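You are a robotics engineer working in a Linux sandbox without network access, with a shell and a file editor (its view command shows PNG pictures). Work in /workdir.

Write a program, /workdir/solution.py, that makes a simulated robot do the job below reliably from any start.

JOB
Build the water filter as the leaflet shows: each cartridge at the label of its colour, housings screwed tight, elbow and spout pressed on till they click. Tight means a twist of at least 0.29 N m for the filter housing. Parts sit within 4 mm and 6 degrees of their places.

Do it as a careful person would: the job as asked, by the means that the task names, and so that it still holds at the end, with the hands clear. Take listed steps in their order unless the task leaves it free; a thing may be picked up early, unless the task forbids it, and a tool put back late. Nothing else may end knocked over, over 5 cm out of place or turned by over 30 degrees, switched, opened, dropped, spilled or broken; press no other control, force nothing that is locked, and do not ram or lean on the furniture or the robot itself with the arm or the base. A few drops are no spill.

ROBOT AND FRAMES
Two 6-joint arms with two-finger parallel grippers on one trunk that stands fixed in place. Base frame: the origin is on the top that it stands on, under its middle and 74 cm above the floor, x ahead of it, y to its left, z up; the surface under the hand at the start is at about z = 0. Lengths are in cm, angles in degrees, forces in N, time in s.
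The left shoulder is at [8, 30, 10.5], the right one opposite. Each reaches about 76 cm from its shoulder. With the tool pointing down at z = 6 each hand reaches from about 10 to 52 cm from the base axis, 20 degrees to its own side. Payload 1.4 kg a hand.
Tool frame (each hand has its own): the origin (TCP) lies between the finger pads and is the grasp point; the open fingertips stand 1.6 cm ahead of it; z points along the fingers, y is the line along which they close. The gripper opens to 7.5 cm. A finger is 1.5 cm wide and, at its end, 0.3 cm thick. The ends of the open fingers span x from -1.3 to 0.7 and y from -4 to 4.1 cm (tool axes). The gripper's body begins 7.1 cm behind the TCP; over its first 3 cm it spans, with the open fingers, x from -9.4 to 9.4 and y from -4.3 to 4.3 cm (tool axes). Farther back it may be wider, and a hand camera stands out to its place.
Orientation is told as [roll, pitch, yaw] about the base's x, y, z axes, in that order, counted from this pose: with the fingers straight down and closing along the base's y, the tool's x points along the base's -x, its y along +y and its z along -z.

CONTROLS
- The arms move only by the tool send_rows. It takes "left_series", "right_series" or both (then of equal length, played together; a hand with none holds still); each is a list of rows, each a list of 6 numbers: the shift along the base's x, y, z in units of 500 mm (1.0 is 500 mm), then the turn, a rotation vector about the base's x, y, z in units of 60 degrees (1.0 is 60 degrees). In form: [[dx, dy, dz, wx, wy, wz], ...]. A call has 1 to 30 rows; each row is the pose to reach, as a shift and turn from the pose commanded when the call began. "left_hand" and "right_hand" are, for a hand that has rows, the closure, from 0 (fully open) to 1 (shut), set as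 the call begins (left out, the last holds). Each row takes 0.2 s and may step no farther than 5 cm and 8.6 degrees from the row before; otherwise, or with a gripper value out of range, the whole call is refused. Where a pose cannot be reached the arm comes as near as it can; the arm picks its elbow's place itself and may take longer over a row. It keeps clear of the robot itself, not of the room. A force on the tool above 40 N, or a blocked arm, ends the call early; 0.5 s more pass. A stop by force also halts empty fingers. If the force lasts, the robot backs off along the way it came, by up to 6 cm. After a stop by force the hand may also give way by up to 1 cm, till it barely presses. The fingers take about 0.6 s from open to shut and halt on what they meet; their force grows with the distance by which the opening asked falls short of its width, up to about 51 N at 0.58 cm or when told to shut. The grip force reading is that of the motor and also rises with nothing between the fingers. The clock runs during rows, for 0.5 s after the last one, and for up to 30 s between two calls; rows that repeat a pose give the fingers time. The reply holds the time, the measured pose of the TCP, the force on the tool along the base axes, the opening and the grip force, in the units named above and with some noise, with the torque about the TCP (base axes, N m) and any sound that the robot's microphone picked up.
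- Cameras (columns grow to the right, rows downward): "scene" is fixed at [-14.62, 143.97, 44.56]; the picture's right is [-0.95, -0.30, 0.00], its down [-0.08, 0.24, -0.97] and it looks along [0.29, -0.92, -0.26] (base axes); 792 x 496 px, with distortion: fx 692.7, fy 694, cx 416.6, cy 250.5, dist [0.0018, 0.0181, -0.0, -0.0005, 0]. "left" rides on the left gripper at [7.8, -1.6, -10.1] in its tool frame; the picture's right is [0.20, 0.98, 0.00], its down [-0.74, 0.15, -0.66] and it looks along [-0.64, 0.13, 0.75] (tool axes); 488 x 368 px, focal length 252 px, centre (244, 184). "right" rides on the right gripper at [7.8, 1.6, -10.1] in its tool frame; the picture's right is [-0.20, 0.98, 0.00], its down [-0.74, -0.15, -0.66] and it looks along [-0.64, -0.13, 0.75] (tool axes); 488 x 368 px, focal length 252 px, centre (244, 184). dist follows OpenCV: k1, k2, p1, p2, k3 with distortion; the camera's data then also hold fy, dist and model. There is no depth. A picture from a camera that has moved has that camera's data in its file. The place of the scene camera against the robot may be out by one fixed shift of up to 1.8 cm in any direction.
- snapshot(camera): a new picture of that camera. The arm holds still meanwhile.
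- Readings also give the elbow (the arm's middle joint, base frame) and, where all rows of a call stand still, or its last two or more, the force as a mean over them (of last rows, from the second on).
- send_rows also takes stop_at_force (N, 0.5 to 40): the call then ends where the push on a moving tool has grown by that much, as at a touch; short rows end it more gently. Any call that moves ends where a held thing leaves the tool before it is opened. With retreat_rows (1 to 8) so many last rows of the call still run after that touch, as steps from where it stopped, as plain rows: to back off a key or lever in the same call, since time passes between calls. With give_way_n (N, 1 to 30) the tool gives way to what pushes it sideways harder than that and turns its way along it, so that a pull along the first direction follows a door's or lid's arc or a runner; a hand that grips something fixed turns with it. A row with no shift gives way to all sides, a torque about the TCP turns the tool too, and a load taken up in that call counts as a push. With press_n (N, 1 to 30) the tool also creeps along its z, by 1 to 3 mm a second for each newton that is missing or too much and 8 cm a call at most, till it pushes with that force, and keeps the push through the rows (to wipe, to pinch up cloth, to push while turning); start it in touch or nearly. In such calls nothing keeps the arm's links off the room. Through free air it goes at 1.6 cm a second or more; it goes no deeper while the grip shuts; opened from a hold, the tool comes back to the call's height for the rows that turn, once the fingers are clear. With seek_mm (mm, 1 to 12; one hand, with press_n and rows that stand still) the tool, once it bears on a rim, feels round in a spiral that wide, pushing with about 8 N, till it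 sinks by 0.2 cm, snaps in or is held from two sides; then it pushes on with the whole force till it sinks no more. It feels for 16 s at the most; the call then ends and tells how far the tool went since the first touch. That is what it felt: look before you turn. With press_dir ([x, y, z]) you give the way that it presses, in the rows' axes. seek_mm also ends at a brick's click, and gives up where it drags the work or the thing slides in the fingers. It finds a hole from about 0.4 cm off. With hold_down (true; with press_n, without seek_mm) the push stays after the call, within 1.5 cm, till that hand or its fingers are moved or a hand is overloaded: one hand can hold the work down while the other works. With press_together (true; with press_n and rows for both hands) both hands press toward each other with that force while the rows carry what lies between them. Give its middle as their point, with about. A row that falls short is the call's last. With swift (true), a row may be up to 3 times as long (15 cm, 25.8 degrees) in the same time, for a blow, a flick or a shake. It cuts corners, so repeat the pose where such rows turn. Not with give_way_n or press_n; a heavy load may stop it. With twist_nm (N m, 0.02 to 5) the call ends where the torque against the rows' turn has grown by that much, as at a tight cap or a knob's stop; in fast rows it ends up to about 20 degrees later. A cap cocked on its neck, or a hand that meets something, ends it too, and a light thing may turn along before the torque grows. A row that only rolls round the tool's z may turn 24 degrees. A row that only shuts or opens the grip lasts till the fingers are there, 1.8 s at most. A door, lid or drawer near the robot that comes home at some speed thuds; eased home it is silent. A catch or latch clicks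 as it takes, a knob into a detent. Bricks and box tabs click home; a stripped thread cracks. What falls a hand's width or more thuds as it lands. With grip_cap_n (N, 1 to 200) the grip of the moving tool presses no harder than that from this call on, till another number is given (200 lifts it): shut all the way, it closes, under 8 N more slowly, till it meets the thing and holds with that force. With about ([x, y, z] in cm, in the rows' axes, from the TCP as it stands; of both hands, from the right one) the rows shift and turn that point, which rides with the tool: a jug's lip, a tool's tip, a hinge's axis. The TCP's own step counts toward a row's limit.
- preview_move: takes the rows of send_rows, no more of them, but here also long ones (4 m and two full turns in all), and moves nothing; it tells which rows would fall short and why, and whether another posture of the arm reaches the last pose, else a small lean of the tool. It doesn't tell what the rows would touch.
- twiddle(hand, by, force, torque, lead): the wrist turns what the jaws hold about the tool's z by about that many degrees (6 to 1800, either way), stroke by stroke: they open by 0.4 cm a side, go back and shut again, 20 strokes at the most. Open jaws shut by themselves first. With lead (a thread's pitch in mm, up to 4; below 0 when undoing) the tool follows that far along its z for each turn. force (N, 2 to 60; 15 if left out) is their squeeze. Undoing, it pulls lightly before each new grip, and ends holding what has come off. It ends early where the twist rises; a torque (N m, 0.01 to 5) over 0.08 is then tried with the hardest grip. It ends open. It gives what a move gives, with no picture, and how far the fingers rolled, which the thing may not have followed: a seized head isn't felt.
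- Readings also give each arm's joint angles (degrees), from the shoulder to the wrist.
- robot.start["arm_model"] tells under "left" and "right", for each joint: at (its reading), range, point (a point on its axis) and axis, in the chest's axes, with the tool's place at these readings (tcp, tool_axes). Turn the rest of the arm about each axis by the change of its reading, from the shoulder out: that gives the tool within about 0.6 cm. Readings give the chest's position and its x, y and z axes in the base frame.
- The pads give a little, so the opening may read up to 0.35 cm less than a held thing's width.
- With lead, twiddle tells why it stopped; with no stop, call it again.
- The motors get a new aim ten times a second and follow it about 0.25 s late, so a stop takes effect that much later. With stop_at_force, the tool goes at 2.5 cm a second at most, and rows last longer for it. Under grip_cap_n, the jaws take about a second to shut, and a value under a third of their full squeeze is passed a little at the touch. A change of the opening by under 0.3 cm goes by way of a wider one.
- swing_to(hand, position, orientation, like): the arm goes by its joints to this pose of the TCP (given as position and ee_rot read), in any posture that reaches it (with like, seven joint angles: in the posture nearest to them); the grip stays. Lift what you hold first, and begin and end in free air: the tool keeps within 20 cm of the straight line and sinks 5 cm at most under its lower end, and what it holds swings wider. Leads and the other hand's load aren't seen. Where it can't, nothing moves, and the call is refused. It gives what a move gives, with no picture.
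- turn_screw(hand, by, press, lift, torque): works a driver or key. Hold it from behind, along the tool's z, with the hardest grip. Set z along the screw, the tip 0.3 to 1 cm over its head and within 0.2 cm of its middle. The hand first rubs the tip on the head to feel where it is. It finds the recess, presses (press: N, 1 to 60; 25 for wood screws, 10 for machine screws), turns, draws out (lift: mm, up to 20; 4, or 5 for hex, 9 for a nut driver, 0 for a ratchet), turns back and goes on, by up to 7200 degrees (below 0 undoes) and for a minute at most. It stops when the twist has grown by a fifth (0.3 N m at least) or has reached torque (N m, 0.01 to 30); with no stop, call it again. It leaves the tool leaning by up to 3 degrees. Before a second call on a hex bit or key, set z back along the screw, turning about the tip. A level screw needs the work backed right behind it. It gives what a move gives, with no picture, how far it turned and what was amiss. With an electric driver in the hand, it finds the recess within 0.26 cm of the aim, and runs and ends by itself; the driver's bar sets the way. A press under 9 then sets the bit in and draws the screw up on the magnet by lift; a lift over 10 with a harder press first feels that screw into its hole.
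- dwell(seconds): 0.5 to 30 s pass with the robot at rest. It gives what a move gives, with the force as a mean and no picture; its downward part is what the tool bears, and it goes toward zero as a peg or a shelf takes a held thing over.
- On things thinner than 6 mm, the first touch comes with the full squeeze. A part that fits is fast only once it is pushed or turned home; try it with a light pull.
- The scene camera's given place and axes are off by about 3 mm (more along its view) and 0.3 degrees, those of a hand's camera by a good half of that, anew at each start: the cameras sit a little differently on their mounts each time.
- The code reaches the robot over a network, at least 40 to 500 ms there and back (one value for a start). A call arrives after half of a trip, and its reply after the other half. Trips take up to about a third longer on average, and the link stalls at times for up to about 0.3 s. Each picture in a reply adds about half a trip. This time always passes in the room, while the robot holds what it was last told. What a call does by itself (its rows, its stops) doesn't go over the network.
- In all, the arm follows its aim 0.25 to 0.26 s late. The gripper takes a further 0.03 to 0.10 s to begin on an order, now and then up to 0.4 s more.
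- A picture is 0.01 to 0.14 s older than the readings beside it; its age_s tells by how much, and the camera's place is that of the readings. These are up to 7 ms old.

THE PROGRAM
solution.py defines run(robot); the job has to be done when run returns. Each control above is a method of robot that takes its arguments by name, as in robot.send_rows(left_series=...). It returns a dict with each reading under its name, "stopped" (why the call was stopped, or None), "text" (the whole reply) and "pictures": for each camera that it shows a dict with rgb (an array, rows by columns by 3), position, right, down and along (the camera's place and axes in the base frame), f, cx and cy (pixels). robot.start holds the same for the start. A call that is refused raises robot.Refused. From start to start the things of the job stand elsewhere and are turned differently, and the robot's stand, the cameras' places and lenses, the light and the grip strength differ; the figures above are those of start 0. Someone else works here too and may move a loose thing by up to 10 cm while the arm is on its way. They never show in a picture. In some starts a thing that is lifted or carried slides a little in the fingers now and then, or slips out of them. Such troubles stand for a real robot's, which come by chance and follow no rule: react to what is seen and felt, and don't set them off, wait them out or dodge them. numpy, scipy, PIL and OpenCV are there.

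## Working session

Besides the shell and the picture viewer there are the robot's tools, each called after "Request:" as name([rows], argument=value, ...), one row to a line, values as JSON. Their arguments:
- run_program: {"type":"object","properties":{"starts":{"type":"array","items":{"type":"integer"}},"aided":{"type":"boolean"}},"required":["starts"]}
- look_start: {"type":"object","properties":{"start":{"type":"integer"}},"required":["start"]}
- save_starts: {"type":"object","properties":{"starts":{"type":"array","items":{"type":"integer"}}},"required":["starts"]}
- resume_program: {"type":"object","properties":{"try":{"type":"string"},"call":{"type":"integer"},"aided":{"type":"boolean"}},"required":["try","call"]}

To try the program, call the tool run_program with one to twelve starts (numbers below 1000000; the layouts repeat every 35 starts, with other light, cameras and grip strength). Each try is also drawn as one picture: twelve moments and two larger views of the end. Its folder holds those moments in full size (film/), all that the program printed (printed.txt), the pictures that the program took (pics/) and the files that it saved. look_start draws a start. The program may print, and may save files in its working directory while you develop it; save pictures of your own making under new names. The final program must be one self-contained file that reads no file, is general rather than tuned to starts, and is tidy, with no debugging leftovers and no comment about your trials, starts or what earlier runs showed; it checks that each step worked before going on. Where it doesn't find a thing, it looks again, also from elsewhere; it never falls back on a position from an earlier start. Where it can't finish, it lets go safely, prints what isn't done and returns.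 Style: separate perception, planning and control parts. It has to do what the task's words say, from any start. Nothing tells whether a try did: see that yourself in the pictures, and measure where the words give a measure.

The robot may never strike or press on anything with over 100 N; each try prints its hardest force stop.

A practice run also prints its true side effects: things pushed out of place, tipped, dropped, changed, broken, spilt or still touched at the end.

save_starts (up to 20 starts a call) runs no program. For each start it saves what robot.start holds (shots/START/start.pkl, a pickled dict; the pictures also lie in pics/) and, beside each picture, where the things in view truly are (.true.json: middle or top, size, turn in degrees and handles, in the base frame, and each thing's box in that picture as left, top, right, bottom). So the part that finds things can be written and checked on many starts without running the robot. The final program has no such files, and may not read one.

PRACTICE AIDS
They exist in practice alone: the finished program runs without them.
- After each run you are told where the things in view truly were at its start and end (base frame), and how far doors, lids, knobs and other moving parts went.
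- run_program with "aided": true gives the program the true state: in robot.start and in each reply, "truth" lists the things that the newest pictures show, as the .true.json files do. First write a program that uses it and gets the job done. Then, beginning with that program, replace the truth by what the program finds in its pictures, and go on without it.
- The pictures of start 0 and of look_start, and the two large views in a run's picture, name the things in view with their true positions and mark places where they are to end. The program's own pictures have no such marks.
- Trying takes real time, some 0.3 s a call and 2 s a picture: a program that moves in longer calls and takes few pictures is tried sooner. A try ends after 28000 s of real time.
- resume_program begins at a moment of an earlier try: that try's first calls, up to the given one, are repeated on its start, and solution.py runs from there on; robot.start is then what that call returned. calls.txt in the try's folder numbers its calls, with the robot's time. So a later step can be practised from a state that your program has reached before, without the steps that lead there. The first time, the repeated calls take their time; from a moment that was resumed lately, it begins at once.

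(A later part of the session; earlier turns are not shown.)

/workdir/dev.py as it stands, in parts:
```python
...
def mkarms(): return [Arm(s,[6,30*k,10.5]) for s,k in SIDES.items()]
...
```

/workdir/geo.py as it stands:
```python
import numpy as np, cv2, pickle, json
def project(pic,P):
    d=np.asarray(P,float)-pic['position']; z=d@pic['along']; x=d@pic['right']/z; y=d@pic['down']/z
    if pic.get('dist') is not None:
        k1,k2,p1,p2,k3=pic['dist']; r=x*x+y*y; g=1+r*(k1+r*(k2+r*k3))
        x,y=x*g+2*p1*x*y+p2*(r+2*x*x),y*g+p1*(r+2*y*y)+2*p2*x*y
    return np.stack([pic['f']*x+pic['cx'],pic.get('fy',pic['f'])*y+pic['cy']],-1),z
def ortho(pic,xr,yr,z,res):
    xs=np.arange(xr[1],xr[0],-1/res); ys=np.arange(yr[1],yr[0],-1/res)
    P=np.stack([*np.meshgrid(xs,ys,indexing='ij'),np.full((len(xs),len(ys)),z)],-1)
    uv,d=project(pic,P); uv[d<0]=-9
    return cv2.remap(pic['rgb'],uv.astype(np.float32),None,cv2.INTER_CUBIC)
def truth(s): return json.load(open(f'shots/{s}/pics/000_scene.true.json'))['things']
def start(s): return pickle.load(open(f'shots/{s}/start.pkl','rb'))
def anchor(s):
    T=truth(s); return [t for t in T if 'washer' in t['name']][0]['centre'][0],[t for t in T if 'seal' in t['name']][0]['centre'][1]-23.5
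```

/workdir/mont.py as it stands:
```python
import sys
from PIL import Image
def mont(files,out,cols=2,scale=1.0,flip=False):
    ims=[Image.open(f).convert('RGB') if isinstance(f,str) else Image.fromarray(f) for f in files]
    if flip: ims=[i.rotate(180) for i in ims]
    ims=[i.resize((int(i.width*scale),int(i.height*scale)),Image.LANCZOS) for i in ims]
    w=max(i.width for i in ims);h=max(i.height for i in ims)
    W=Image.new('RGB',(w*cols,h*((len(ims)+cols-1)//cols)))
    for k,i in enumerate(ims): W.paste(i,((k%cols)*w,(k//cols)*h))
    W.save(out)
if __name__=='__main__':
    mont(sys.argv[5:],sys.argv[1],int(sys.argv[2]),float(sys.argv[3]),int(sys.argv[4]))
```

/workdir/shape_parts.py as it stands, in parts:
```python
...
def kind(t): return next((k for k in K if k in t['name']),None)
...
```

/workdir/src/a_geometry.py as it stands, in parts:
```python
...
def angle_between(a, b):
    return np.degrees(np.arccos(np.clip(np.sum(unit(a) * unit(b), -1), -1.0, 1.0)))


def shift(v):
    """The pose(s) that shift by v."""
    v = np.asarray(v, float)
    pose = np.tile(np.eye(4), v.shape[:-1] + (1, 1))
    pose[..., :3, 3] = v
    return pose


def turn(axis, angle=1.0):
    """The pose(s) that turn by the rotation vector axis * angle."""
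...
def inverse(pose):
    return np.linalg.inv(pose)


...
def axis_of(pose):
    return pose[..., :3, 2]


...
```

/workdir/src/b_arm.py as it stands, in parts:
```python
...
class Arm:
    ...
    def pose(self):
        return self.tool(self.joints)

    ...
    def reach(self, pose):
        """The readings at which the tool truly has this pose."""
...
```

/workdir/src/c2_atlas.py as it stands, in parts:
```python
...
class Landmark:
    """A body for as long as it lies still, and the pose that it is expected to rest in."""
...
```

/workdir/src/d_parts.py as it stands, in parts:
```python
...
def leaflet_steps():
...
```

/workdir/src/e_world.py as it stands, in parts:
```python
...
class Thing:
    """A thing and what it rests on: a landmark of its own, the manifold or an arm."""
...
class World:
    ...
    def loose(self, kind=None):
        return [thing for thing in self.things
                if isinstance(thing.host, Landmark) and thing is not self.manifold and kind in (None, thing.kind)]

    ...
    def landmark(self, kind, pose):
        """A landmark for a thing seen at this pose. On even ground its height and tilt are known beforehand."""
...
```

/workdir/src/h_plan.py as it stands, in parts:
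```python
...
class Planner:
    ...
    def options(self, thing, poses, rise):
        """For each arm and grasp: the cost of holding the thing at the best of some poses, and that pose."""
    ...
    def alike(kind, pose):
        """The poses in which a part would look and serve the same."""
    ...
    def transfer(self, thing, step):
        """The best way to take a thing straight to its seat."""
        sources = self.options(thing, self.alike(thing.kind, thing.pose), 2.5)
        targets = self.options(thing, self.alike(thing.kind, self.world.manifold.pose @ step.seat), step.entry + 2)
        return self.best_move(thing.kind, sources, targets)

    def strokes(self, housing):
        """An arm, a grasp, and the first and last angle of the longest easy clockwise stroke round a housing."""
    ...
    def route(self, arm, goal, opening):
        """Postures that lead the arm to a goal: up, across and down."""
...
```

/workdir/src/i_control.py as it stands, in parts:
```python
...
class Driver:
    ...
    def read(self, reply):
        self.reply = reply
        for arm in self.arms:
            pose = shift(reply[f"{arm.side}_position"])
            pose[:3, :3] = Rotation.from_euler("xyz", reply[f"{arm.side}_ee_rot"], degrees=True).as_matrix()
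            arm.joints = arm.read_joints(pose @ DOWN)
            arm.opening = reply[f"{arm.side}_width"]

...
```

```bash
cd /workdir && cat > truthlib.py <<'E'
KINDS={'filter manifold':MANIFOLD,'housing seal':SEAL,'cartridge washer':WASHER,'centring cap':CAP,'filter housing':HOUSING,'inlet elbow':ELBOW,'swan-neck spout':SPOUT,**{f'{c} filter cartridge':k for c,k in zip(('cream','black','orange'),CARTRIDGES)}}
def true_pose(t,board,k90=0):
    k=KINDS[t['name']]; c=np.array(t['centre'],float); R=turn(Z,t['yaw'])
    if t['tilt']>60: R=R@turn(Z,90*k90)@turn(Y,90)
    elif t['tilt']:
        d=c-board; out=X*np.sign(d[0]) if abs(abs(d[0])-15.5)<abs(abs(d[1])-41) else Y*np.sign(d[1])
        R=turn(np.cross(Z,out),t['tilt'])@R
    return shift(c)@R@shift([.59*(k is ELBOW),2.05*(k is SPOUT),-.3 if k is MANIFOLD else -k.height/2])
E
cat > tplan.py <<'E'
from dev import *
import geo,time
exec(open('truthlib.py').read())
def mkworld(s):
    rng=np.random.default_rng(s)
    W=World(mkarms()); x0,y0=geo.anchor(s); B=shift([x0-9.5,y0,0]); W.board=Thing(BOARD,Landmark(B,B,np.eye(6)))
    T=[t for t in geo.truth(s) if t['name'] in KINDS]; N=[t['name'] for t in T]
    if 'inlet elbow' not in N: T.append(dict(name='inlet elbow',centre=[x0+2,y0+14,2.4],yaw=rng.uniform(-180,180),tilt=0))
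    if 'swan-neck spout' not in N: T.append(dict(name='swan-neck spout',centre=[x0,y0-14.5,7.05],yaw=-90,tilt=0))
    for t in T:
        k=KINDS[t['name']]; th=Thing(k,W.landmark(k,true_pose(t,B[:3,3]))); W.things.append(th)
        if k is MANIFOLD: W.manifold=th
    for a in W.arms: a.joints=PARKED.copy()
    return W
if __name__=='__main__':
  for s in map(int,sys.argv[1:]):
    W=mkworld(s); P=Planner(W); P.uncharted=[]; o=[]; t0=time.time()
    for st in leaflet_steps():
        L=W.loose(st.kind)
        if not L: th=Thing(st.kind,W.manifold,st.seat); W.things.append(th); continue
        m,th=min(((P.transfer(t,st),t) for t in L),key=lambda x:x[0].cost)
        tilt=angle_between(axis_of(m.grasp.pose),-Z)
        o.append(f"{st.kind.name[:2]}:{m.arm.side[0]}{tilt:.0f}/{m.cost:.0f}" if m.cost<99 else f"{st.kind.name[:2].upper()}!"+('src' if min(c for c,_ in P.options(th,P.alike(th.kind,th.pose),2.5).values())>99 else '')+('dst' if min(c for c,_ in P.options(th,P.alike(th.kind,W.manifold.pose@st.seat),st.entry+2).values())>99 else ''))
        if m.cost<99:
            try:
                a=m.arm
                for b in W.arms:
                    if b is not a: b.joints=PARKED.copy()
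                P.route(a,a.reach(m.source@m.grasp.pose@shift(-Z*m.grasp.standoff)),m.grasp.opening)
                a.joints=a.reach(shift(Z*2.5)@m.source@m.grasp.pose); th.host,th.seat=a,inverse(m.grasp.pose)
                P.route(a,a.reach(shift(Z*(st.entry+2))@m.target@m.grasp.pose),m.grasp.width)
                a.joints=a.reach(m.target@m.grasp.pose@shift(-Z*m.grasp.standoff))
            except Setback as e: o.append('NOROUTE')
        th.host,th.seat=W.manifold,st.seat
        if st.kind is HOUSING:
            try: a,g,a0,a1=P.strokes(th); o.append(f"[{a.side[0]}{angle_between(axis_of(g.pose),-Z):.0f} {a0-a1:.0f}]")
            except Setback: o.append('[NONE]')
    print(s,f'{time.time()-t0:.0f}s',' '.join(o))
E
python tplan.py $(seq 0 17) > /tmp/a.txt & python tplan.py $(seq 18 34) > /tmp/b.txt; wait; cat /tmp/a.txt /tmp/b.txt
```

```text
0 4s SE!srcdst SE!srcdst SE!srcdst WA!srcdst WA!srcdst WA!srcdst CR!srcdst BL!srcdst OR!srcdst CA!srcdst CA!srcdst CA!srcdst HO!srcdst [NONE] HO!srcdst [NONE] HO!srcdst [NONE] EL!srcdst SP!srcdst
1 4s SE!srcdst SE!srcdst SE!srcdst WA!srcdst WA!srcdst WA!srcdst CR!srcdst BL!srcdst OR!srcdst CA!srcdst CA!srcdst CA!srcdst HO!srcdst [NONE] HO!srcdst [NONE] HO!srcdst [NONE] EL!srcdst SP!srcdst
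2 4s SE!srcdst SE!srcdst SE!srcdst WA!srcdst WA!srcdst WA!srcdst CR!srcdst BL!srcdst OR!srcdst CA!srcdst CA!srcdst CA!srcdst HO!srcdst [NONE] HO!srcdst [NONE] HO!srcdst [NONE] EL!srcdst SP!srcdst
3 4s SE!srcdst SE!srcdst SE!srcdst WA!srcdst WA!srcdst CR!srcdst BL!srcdst OR!srcdst CA!srcdst CA!srcdst CA!srcdst HO!srcdst [NONE] HO!srcdst [NONE] HO!srcdst [NONE] EL!srcdst SP!srcdst
4 4s SE!srcdst SE!srcdst SE!srcdst WA!srcdst WA!srcdst WA!srcdst CR!srcdst BL!srcdst OR!srcdst CA!srcdst CA!srcdst CA!srcdst HO!srcdst [NONE] HO!srcdst [NONE] HO!srcdst [NONE] EL!srcdst SP!srcdst
5 4s SE!srcdst SE!srcdst SE!srcdst WA!srcdst WA!srcdst WA!srcdst CR!srcdst BL!srcdst OR!srcdst CA!srcdst CA!srcdst CA!srcdst HO!srcdst [NONE] HO!srcdst [NONE] HO!srcdst [NONE] EL!srcdst SP!srcdst
6 4s SE!srcdst SE!srcdst SE!srcdst WA!srcdst WA!srcdst WA!srcdst CR!srcdst OR!srcdst CA!srcdst CA!srcdst CA!srcdst HO!srcdst [NONE] HO!srcdst [NONE] HO!srcdst [NONE] EL!srcdst SP!srcdst
7 4s SE!srcdst SE!srcdst SE!srcdst WA!srcdst WA!srcdst WA!srcdst CR!srcdst BL!srcdst OR!srcdst CA!srcdst CA!srcdst CA!srcdst HO!srcdst [NONE] HO!srcdst [NONE] HO!srcdst [NONE] EL!srcdst SP!srcdst
8 4s SE!srcdst SE!srcdst SE!srcdst WA!srcdst WA!srcdst WA!srcdst CR!srcdst BL!srcdst OR!srcdst CA!srcdst CA!srcdst CA!srcdst HO!srcdst [NONE] HO!srcdst [NONE] HO!srcdst [NONE] EL!srcdst SP!srcdst
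9 3s SE!srcdst SE!srcdst WA!srcdst WA!srcdst WA!srcdst CR!srcdst BL!srcdst OR!srcdst CA!srcdst CA!srcdst CA!srcdst HO!srcdst [NONE] HO!srcdst [NONE] HO!srcdst [NONE] EL!srcdst SP!srcdst
10 4s SE!srcdst SE!srcdst SE!srcdst WA!srcdst WA!srcdst WA!srcdst CR!srcdst BL!srcdst OR!srcdst CA!srcdst CA!srcdst CA!srcdst HO!srcdst [NONE] HO!srcdst [NONE] HO!srcdst [NONE] EL!srcdst SP!srcdst
11 3s SE!srcdst SE!srcdst SE!srcdst WA!srcdst WA!srcdst CR!srcdst BL!srcdst OR!srcdst CA!srcdst CA!srcdst CA!srcdst HO!srcdst [NONE] HO!srcdst [NONE] HO!srcdst [NONE] EL!srcdst SP!srcdst
12 4s SE!srcdst SE!srcdst SE!srcdst WA!srcdst WA!srcdst WA!srcdst CR!srcdst BL!srcdst OR!srcdst CA!srcdst CA!srcdst CA!srcdst HO!srcdst [NONE] HO!srcdst [NONE] HO!srcdst [NONE] EL!srcdst SP!srcdst
13 4s SE!srcdst SE!srcdst SE!srcdst WA!srcdst WA!srcdst WA!srcdst CR!srcdst BL!srcdst CA!srcdst CA!srcdst CA!srcdst HO!srcdst [NONE] HO!srcdst [NONE] HO!srcdst [NONE] EL!srcdst SP!srcdst
14 4s SE!srcdst SE!srcdst SE!srcdst WA!srcdst WA!srcdst WA!srcdst CR!srcdst BL!srcdst OR!srcdst CA!srcdst CA!srcdst CA!srcdst HO!srcdst [NONE] HO!srcdst [NONE] HO!srcdst [NONE] EL!srcdst SP!srcdst
15 4s SE!srcdst SE!srcdst SE!srcdst WA!srcdst WA!srcdst WA!srcdst CR!srcdst BL!srcdst OR!srcdst CA!srcdst CA!srcdst CA!srcdst HO!srcdst [NONE] HO!srcdst [NONE] HO!srcdst [NONE] EL!srcdst SP!srcdst
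16 4s SE!srcdst SE!srcdst SE!srcdst WA!srcdst WA!srcdst WA!srcdst CR!srcdst BL!srcdst OR!srcdst CA!srcdst CA!srcdst CA!srcdst HO!srcdst [NONE] HO!srcdst [NONE] HO!srcdst [NONE] EL!srcdst SP!srcdst
17 4s SE!srcdst SE!srcdst SE!srcdst WA!srcdst WA!srcdst WA!srcdst CR!srcdst BL!srcdst OR!srcdst CA!srcdst CA!srcdst CA!srcdst HO!srcdst [NONE] HO!srcdst [NONE] HO!srcdst [NONE] EL!srcdst SP!srcdst
18 4s SE!srcdst SE!srcdst SE!srcdst WA!srcdst WA!srcdst WA!srcdst CR!srcdst BL!srcdst OR!srcdst CA!srcdst CA!srcdst CA!srcdst HO!srcdst [NONE] HO!srcdst [NONE] HO!srcdst [NONE] EL!srcdst SP!srcdst
19 4s SE!srcdst SE!srcdst SE!srcdst WA!srcdst WA!srcdst WA!srcdst CR!srcdst BL!srcdst OR!srcdst CA!srcdst CA!srcdst CA!srcdst HO!srcdst [NONE] HO!srcdst [NONE] HO!srcdst [NONE] EL!srcdst SP!srcdst
20 3s SE!srcdst SE!srcdst SE!srcdst WA!srcdst WA!srcdst WA!srcdst CR!srcdst BL!srcdst OR!srcdst CA!srcdst CA!srcdst CA!srcdst HO!srcdst [NONE] HO!srcdst [NONE] HO!srcdst [NONE] EL!srcdst SP!srcdst
21 4s SE!srcdst SE!srcdst SE!srcdst WA!srcdst WA!srcdst WA!srcdst CR!srcdst BL!srcdst OR!srcdst CA!srcdst CA!srcdst CA!srcdst HO!srcdst [NONE] HO!srcdst [NONE] HO!srcdst [NONE] EL!srcdst SP!srcdst
22 4s SE!srcdst SE!srcdst SE!srcdst WA!srcdst WA!srcdst WA!srcdst CR!srcdst BL!srcdst OR!srcdst CA!srcdst CA!srcdst CA!srcdst HO!srcdst [NONE] HO!srcdst [NONE] HO!srcdst [NONE] EL!srcdst SP!srcdst
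23 3s SE!srcdst SE!srcdst SE!srcdst WA!srcdst WA!srcdst WA!srcdst CR!srcdst BL!srcdst OR!srcdst CA!srcdst CA!srcdst CA!srcdst HO!srcdst [NONE] HO!srcdst [NONE] HO!srcdst [NONE] EL!srcdst SP!srcdst
24 3s SE!srcdst SE!srcdst SE!srcdst WA!srcdst WA!srcdst WA!srcdst CR!srcdst BL!srcdst OR!srcdst CA!srcdst CA!srcdst CA!srcdst HO!srcdst [NONE] HO!srcdst [NONE] HO!srcdst [NONE] EL!srcdst SP!srcdst
25 3s SE!srcdst SE!srcdst SE!srcdst WA!srcdst WA!srcdst WA!srcdst CR!srcdst BL!srcdst OR!srcdst CA!srcdst CA!srcdst CA!srcdst HO!srcdst [NONE] HO!srcdst [NONE] HO!srcdst [NONE] EL!srcdst SP!srcdst
26 3s SE!srcdst SE!srcdst SE!srcdst WA!srcdst WA!srcdst WA!srcdst CR!srcdst BL!srcdst OR!srcdst CA!srcdst CA!srcdst CA!srcdst HO!srcdst [NONE] HO!srcdst [NONE] HO!srcdst [NONE] EL!srcdst SP!srcdst
27 3s SE!srcdst SE!srcdst SE!srcdst WA!srcdst WA!srcdst WA!srcdst CR!srcdst BL!srcdst OR!srcdst CA!srcdst CA!srcdst CA!srcdst HO!srcdst [NONE] HO!srcdst [NONE] HO!srcdst [NONE] EL!srcdst SP!srcdst
28 3s SE!srcdst SE!srcdst SE!srcdst WA!srcdst WA!srcdst WA!srcdst CR!srcdst BL!srcdst OR!srcdst CA!srcdst CA!srcdst CA!srcdst HO!srcdst [NONE] HO!srcdst [NONE] HO!srcdst [NONE] EL!srcdst SP!srcdst
29 3s SE!srcdst SE!srcdst SE!srcdst WA!srcdst WA!srcdst WA!srcdst CR!srcdst BL!srcdst OR!srcdst CA!srcdst CA!srcdst CA!srcdst HO!srcdst [NONE] HO!srcdst [NONE] HO!srcdst [NONE] EL!srcdst SP!srcdst
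30 3s SE!srcdst SE!srcdst SE!srcdst WA!srcdst WA!srcdst WA!srcdst CR!srcdst BL!srcdst CA!srcdst CA!srcdst CA!srcdst HO!srcdst [NONE] HO!srcdst [NONE] HO!srcdst [NONE] EL!srcdst SP!srcdst
31 3s SE!srcdst SE!srcdst SE!srcdst WA!srcdst WA!srcdst WA!srcdst CR!srcdst BL!srcdst OR!srcdst CA!srcdst CA!srcdst CA!srcdst HO!srcdst [NONE] HO!srcdst [NONE] HO!srcdst [NONE] EL!srcdst SP!srcdst
32 4s SE!srcdst SE!srcdst SE!srcdst WA!srcdst WA!srcdst WA!srcdst CR!srcdst BL!srcdst OR!srcdst CA!srcdst CA!srcdst CA!srcdst HO!srcdst [NONE] HO!srcdst [NONE] HO!srcdst [NONE] EL!srcdst SP!srcdst
33 4s SE!srcdst SE!srcdst SE!srcdst WA!srcdst WA!srcdst WA!srcdst CR!srcdst BL!srcdst OR!srcdst CA!srcdst CA!srcdst CA!srcdst HO!srcdst [NONE] HO!srcdst [NONE] HO!srcdst [NONE] EL!srcdst SP!srcdst
34 3s SE!srcdst SE!srcdst SE!srcdst WA!srcdst WA!srcdst WA!srcdst CR!srcdst BL!srcdst CA!srcdst CA!srcdst CA!srcdst HO!srcdst [NONE] HO!srcdst [NONE] HO!srcdst [NONE] EL!srcdst SP!srcdst
```

```bash
cd /workdir && ls && wc -l src/*.py && cat src/a_geometry.py src/b_arm.py
```

```text
base0.py
build.py
cal5.pkl
dev.py
dump.py
dump2.py
e1.py
e2.py
e3.py
geo.py
gripmask.pkl
kin.py
manposes.pkl
mont.py
pics
runs
shape_man.py
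shape_parts.py
shapefit.py
shots
solution.py
src
start0
t1.py
t10.py
t2.py
t3.py
t4.py
t5.py
t6.py
t7.py
t8.py
t9.py
tplan.py
truthlib.py
v
  169 src/a_geometry.py
  160 src/b_arm.py
   78 src/c2_atlas.py
  262 src/c_vision.py
  136 src/d_parts.py
  107 src/e_world.py
   51 src/f_detect.py
   75 src/g_track.py
  257 src/h_plan.py
   95 src/i_control.py
   65 src/j_task.py
 1455 total
import itertools
from dataclasses import dataclass, field

import cv2
import numpy as np
from scipy.sparse.csgraph import dijkstra
from scipy.spatial.transform import Rotation

# ======================================================================================
# Geometry. Lengths are in cm and angles in degrees; a pose is a 4 x 4 matrix.
# ======================================================================================

X, Y, Z = np.eye(3)


def norm(v):
    return np.linalg.norm(v, axis=-1)


def unit(v):
    return np.asarray(v) / np.maximum(norm(v), 1e-12)[..., None]


def wrap(angle):
    return (angle + 180.0) % 360.0 - 180.0


def heading(v):
    return np.degrees(np.arctan2(v[..., 1], v[..., 0]))


def angle_between(a, b):
    return np.degrees(np.arccos(np.clip(np.sum(unit(a) * unit(b), -1), -1.0, 1.0)))


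def shift(v):
    """The pose(s) that shift by v."""
    v = np.asarray(v, float)
    pose = np.tile(np.eye(4), v.shape[:-1] + (1, 1))
    pose[..., :3, 3] = v
    return pose


def turn(axis, angle=1.0):
    """The pose(s) that turn by the rotation vector axis * angle."""
    vector = np.asarray(axis, float) * np.asarray(angle, float)[..., None]
    pose = np.tile(np.eye(4), vector.shape[:-1] + (1, 1))
    matrix = Rotation.from_rotvec(vector.reshape(-1, 3), degrees=True).as_matrix()
    pose[..., :3, :3] = matrix.reshape(vector.shape[:-1] + (3, 3))
    return pose


def frame(x_axis, y_axis, z_axis, origin):
    pose = np.eye(4)
    pose[:3, :3] = Rotation.from_matrix(np.column_stack([x_axis, y_axis, z_axis])).as_matrix()
    pose[:3, 3] = origin
    return pose


def inverse(pose):
    return np.linalg.inv(pose)


def place_of(pose):
    return pose[..., :3, 3]


def axis_of(pose):
    return pose[..., :3, 2]


def turn_of(pose):
    return Rotation.from_matrix(pose[..., :3, :3]).as_rotvec(degrees=True)


def carry(pose, points):
    """Points (n x 3) moved by one pose, or by each of a stack of poses."""
    return np.asarray(points) @ np.swapaxes(pose[..., :3, :3], -1, -2) + pose[..., None, :3, 3]


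def nudge(step):
    """The pose(s) of a step: three shifts and a rotation vector."""
    step = np.asarray(step, float)
    return shift(step[..., :3]) @ turn(step[..., 3:])


def step_of(pose):
    return np.concatenate([place_of(pose), turn_of(pose)], -1)


def about(point, pose):
    """The same motion, made about a point instead of the origin."""
    return shift(point) @ pose @ shift(-np.asarray(point))


def swing(a, b):
    """The shortest turn that takes direction a to direction b."""
    return turn(unit(np.cross(a, b)), angle_between(a, b))


def blend(start, goal, fractions):
    """Poses on the straight way between two poses."""
    fractions = np.asarray(fractions, float)
    poses = turn(turn_of(goal @ inverse(start)), fractions) @ start
    poses[..., :3, 3] = place_of(start) + fractions[..., None] * (place_of(goal) - place_of(start))
    return poses


def circle(radius, height, centre=(0.0, 0.0), count=48):
    angles = np.arange(count) * 2 * np.pi / count
    return np.column_stack([centre[0] + radius * np.cos(angles), centre[1] + radius * np.sin(angles),
                            np.full(count, height)])


def lathe(profile, centre=(0.0, 0.0), count=48):
    """Points on the round body whose profile is a list of (radius, height)."""
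    return np.vstack([circle(radius, height, centre, count) for radius, height in profile])


def grid(*ranges):
    return np.array(list(itertools.product(*ranges)), float)


def rounded_rectangle(half_x, half_y, radius, height):
    arc = circle(radius, height)
    return np.vstack([arc + [x * (half_x - radius), y * (half_y - radius), 0] for x, y in grid((-1, 1), (-1, 1))])


def polyline(knots, spacing):
    """Evenly spaced points along a chain of knots."""
    knots = np.asarray(knots, float)
    length = np.append(0, np.cumsum(norm(np.diff(knots, axis=0))))
    along = np.linspace(0, length[-1], int(np.ceil(length[-1] / spacing)) + 1)
    return np.column_stack([np.interp(along, length, column) for column in knots.T])


@dataclass
class Solid:
    """A block whose upright edges are rounded, at most to a cylinder."""
    pose: np.ndarray
    half: np.ndarray
    radius: float = 0.0

    def moved(self, pose):
        return Solid(pose @ self.pose, self.half, self.radius)

    def distance(self, points):
        """The distance of points from the surface; below zero inside."""
        beyond = np.abs((points - place_of(self.pose)) @ self.pose[:3, :3]) - self.half
        flat = beyond[..., :2] + self.radius
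        side, top = norm(np.maximum(flat, 0)) + np.minimum(flat.max(-1), 0) - self.radius, beyond[..., 2]
        return np.hypot(np.maximum(side, 0), np.maximum(top, 0)) + np.minimum(np.maximum(side, top), 0)

    def cloud(self):
        rim = rounded_rectangle(*self.half[:2], self.radius, self.half[2])[::4]
        return carry(self.pose, np.vstack([rim, -rim]))


def block(low, high, radius=0.0):
    return Solid(shift(np.add(low, high) / 2), np.subtract(high, low) / 2, radius)


def rod(start, end, radius):
    way = np.subtract(end, start)
    return Solid(shift(np.add(start, end) / 2) @ swing(Z, way), np.array([radius, radius, norm(way) / 2]), radius)


def post(radius, low, high, x=0.0):
    return rod([x, 0, low], [x, 0, high], radius)
from a_geometry import *
# ======================================================================================
# The robot's body
# ======================================================================================

SIDES = {"left": 1.0, "right": -1.0}
DOWN = np.diag([-1.0, 1.0, -1.0, 1.0])  # the tool with its fingers straight down
FULL_OPENING = 7.5

# Sections of a finger in the tool frame: z, least x, greatest x, thickness.
FINGER = ((1.6, -0.6, 0.7, 0.2), (-1.4, -2.6, 0.75, 0.65), (-5.2, -5.3, 0.8, 2.3), (-7.0, -9.4, 0.8, 2.3))


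def camera_mount(side):
    """The pose of a hand's camera in its tool frame."""
    s = SIDES[side]
    right, along = np.array([0.2032 * s, 0.9791, 0.0]), np.array([-0.6425, 0.1333 * s, 0.7546])
    return frame(right, np.cross(along, right), along, [7.77, -1.6 * s, -10.13])


def gripper_pieces(side, opening):
    """The gripper as convex clouds of points in the tool frame."""
    half, s = opening / 2, SIDES[side]
    pieces = [grid((-9.0, 0.2), (-4.3, 4.3), (-7.0, -9.0)),
              grid((-1.0, 0.7), (s * (half - 3.6), s * half), (-6.4, -7.1))]
    for way in (-1, 1):
        sections = [grid((low, high), (way * half, way * (half + thick)), [z]) for z, low, high, thick in FINGER]
        pieces += [np.vstack(pair) for pair in itertools.pairwise(sections)]
    return pieces


def gripper_balls(opening):
    """The gripper as balls (x, y, z, radius) in the tool frame, with a margin that grows away from the tips."""
    balls = [(x, y, -7.6, 1.9) for x, y in grid(np.linspace(-8.2, -0.4, 5), np.linspace(-3.1, 3.1, 4))]
    for z in (1.35, 0.8, 0.0, -1.0, -2.2, -3.5, -5.0, -6.4):
        low, high, thick = (np.interp(-z, -np.array(FINGER)[:, 0], column) for column in np.array(FINGER).T[1:])
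        across = np.linspace(low + thick / 2 + 0.1, high - thick / 2 - 0.1, 3 if z > -2 else 4)
        balls += [(x, way * (opening + thick) / 2, z, thick / 2 + 0.2 - 0.06 * z) for x, way in grid(across, (-1, 1))]
    return np.array(balls)


class Arm:
    """An arm's state and kinematics as its motors tell them, and the errors by which it truly lies elsewhere."""

    AXES = (Z, Y, Y, Y, -X, Z)
    LINKS = np.array([[2, 0, 0], [0, 0, 26.4], [-6, 0, 24.5], [0, 0, 7.4], [0, 0, 0], [4.4, 0, 16.63]])
    LOW = np.array([-143.0, -86.0, 8.0, -86.0, -86.0, -116.0])
    HIGH = np.array([143.0, 116.0, 170.0, 86.0, 86.0, 116.0])
    # Shift and tilt of the stand, offsets of the joints, their sag per N m, shift and turn of the hand.
    ERROR_SPREAD = np.array([1, 1, 0.7, 0.4, 0.4, 0.01, 1, 1, 1, 3, 3, 3, 0.1, 0.15, 0.4, 0.2, 0.2, 0.4, 0.3, 0.3, 0.3])

    def __init__(self, side, base):
        self.side = side
        self.base = np.asarray(base, float)
        self.mount = camera_mount(side)
        self.errors = np.zeros(len(self.ERROR_SPREAD))
        self.joints = np.zeros(6)
        self.opening = FULL_OPENING
        camera = [8.4, -1.7 * SIDES[side], -10.9]
        # Upper arm, elbow, forearm, wrist, gripper motor, camera and its stalk: link, two ends, radius.
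        self.limbs = ((1, [0, 0, -19], [0, 0, -5], 4.6), (2, [6, 0, -24.5], [1.5, 0, -21.5], 6.0),
                      (2, [0, 0, -17], [0, 0, 0], 4.2), (3, [-3.5, 0, -7.4], [-6, 0, 0], 4.2),
                      (5, [-4.4, 0, -10], [-4.4, 0, -17], 3.7), (5, camera, np.add(camera, [0.3, 0, -0.3]), 2.3),
                      (5, [-1.5, 0, -12.5], camera, 1.3))

    @property
    def pose(self):
        return self.tool(self.joints)

    def chain(self, joints):
        """The frames at the ends of the six links, counted from the arm's base; the last is the tool's."""
        frames = [np.eye(4)]
        for axis, link, angle in zip(self.AXES, self.LINKS, np.moveaxis(joints, -1, 0)):
            frames.append(frames[-1] @ turn(axis, angle) @ shift(link))
        return frames[1:]

    def solve(self, pose):
        """The joint angles of a tool pose counted from the arm's base; out of reach, the elbow reads below zero."""
        wrist = carry(pose, [-self.LINKS[5]])[..., 0, :]
        yaw = heading(wrist)
        hand = turn(Z, -yaw) @ pose
        pitch = np.arctan2(hand[..., 0, 2], hand[..., 2, 2]) % (2 * np.pi)
        lean, roll = np.arcsin(np.clip(hand[..., 1, 2], -1, 1)), np.arctan2(hand[..., 1, 0], hand[..., 1, 1])
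        out = norm(wrist[..., :2]) - self.LINKS[0, 0] - self.LINKS[3, 2] * np.sin(pitch)
        up = wrist[..., 2] - self.LINKS[3, 2] * np.cos(pitch)
        upper, fore = norm(self.LINKS[1:3])
        cosine = (out ** 2 + up ** 2 - upper ** 2 - fore ** 2) / (2 * upper * fore)
        bend = np.arccos(np.clip(cosine, -1, 1))
        shoulder = np.arctan2(out, up) - np.arctan2(fore * np.sin(bend), upper + fore * np.cos(bend))
        elbow = bend - np.arctan2(self.LINKS[2, 0], self.LINKS[2, 2])
        angles = [shoulder, np.where(cosine < 0.985, elbow, -1.0), pitch - shoulder - elbow, lean, roll]
        return np.stack([yaw, *np.degrees(angles)], -1)

    def read_pose(self, joints):
        """The tool's pose as the motors tell it."""
        return shift(self.base) @ self.chain(joints)[-1]

    def read_joints(self, pose):
        return self.solve(shift(-self.base) @ pose)

    @staticmethod
    def joint_errors(joints, errors):
        pitches = np.radians(np.cumsum(joints[..., 1:4], -1) - [0, 14, 0])
        moments = np.sin(pitches) * [7.5, 4.5, 1.3]
        sag = np.cumsum(moments[..., ::-1], -1)[..., ::-1] * errors[..., 12:15]
        return errors[..., 6:12] + sag @ np.eye(6)[1:4]

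    def frames(self, joints, errors=None):
        """Where the links truly are at these readings."""
        errors = self.errors if errors is None else errors
        stand = shift(self.base) @ nudge(errors[..., :6])
        frames = [stand @ link for link in self.chain(joints + self.joint_errors(joints, errors))]
        return frames[:-1] + [frames[-1] @ nudge(errors[..., 15:])]

    def tool(self, joints, errors=None):
        """Where the tool truly is at these readings."""
        return self.frames(joints, errors)[-1]

    def reach(self, pose):
        """The readings at which the tool truly has this pose."""
        stand = shift(self.base) @ nudge(self.errors[:6])
        true = self.solve(inverse(stand) @ pose @ inverse(nudge(self.errors[15:])))
        joints = true
        for _ in range(3):
            joints = true - self.joint_errors(joints, self.errors)
        return joints

    def slack(self, joints):
        """How far the joints are from their nearest limit."""
        return np.minimum(joints - self.LOW, self.HIGH - joints).min(-1)

    def balls(self, joints, hand):
        """The centres and radii of balls that fill the arm, followed by those of the hand (tool frame)."""
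        frames = self.frames(joints)
        rows = [(link, polyline([start, end], 0.8 * radius), radius) for link, start, end, radius in self.limbs]
        rows.append((5, hand[:, :3], hand[:, 3]))
        return (np.concatenate([carry(frames[link], centres) for link, centres, _ in rows], -2),
                np.concatenate([np.broadcast_to(radius, len(centres)) for _, centres, radius in rows]))

    def solids(self):
        """The arm as it stands now, without its gripper."""
        frames = self.frames(self.joints)
        solids = []
        for link, start, end, radius in self.limbs:
            extra = 0.7 * radius * unit(np.subtract(end, start))
            solids.append(rod(start - extra, end + extra, radius).moved(frames[link]))
        return solids

    def gripper(self):
        return [carry(self.pose, piece) for piece in gripper_pieces(self.side, self.opening)]


def stand_solids(arms):
    """What never moves of the robot: the camera mast and the arms' feet."""
    solids = [post(5.3, 0, 4), post(4.5, 0, 10), rod([0, 0, 8], [-16.5, 0, 56], 2.8)]
    for arm in arms:
        foot = shift(arm.base * [1, 1, 0])
        solids += [block([-3.7, -10, 0], [3.7, 10, 0.3]).moved(foot), post(4.6, 0, 8).moved(foot),
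                   post(5.6, 7, 15).moved(foot)]
    return solids
```

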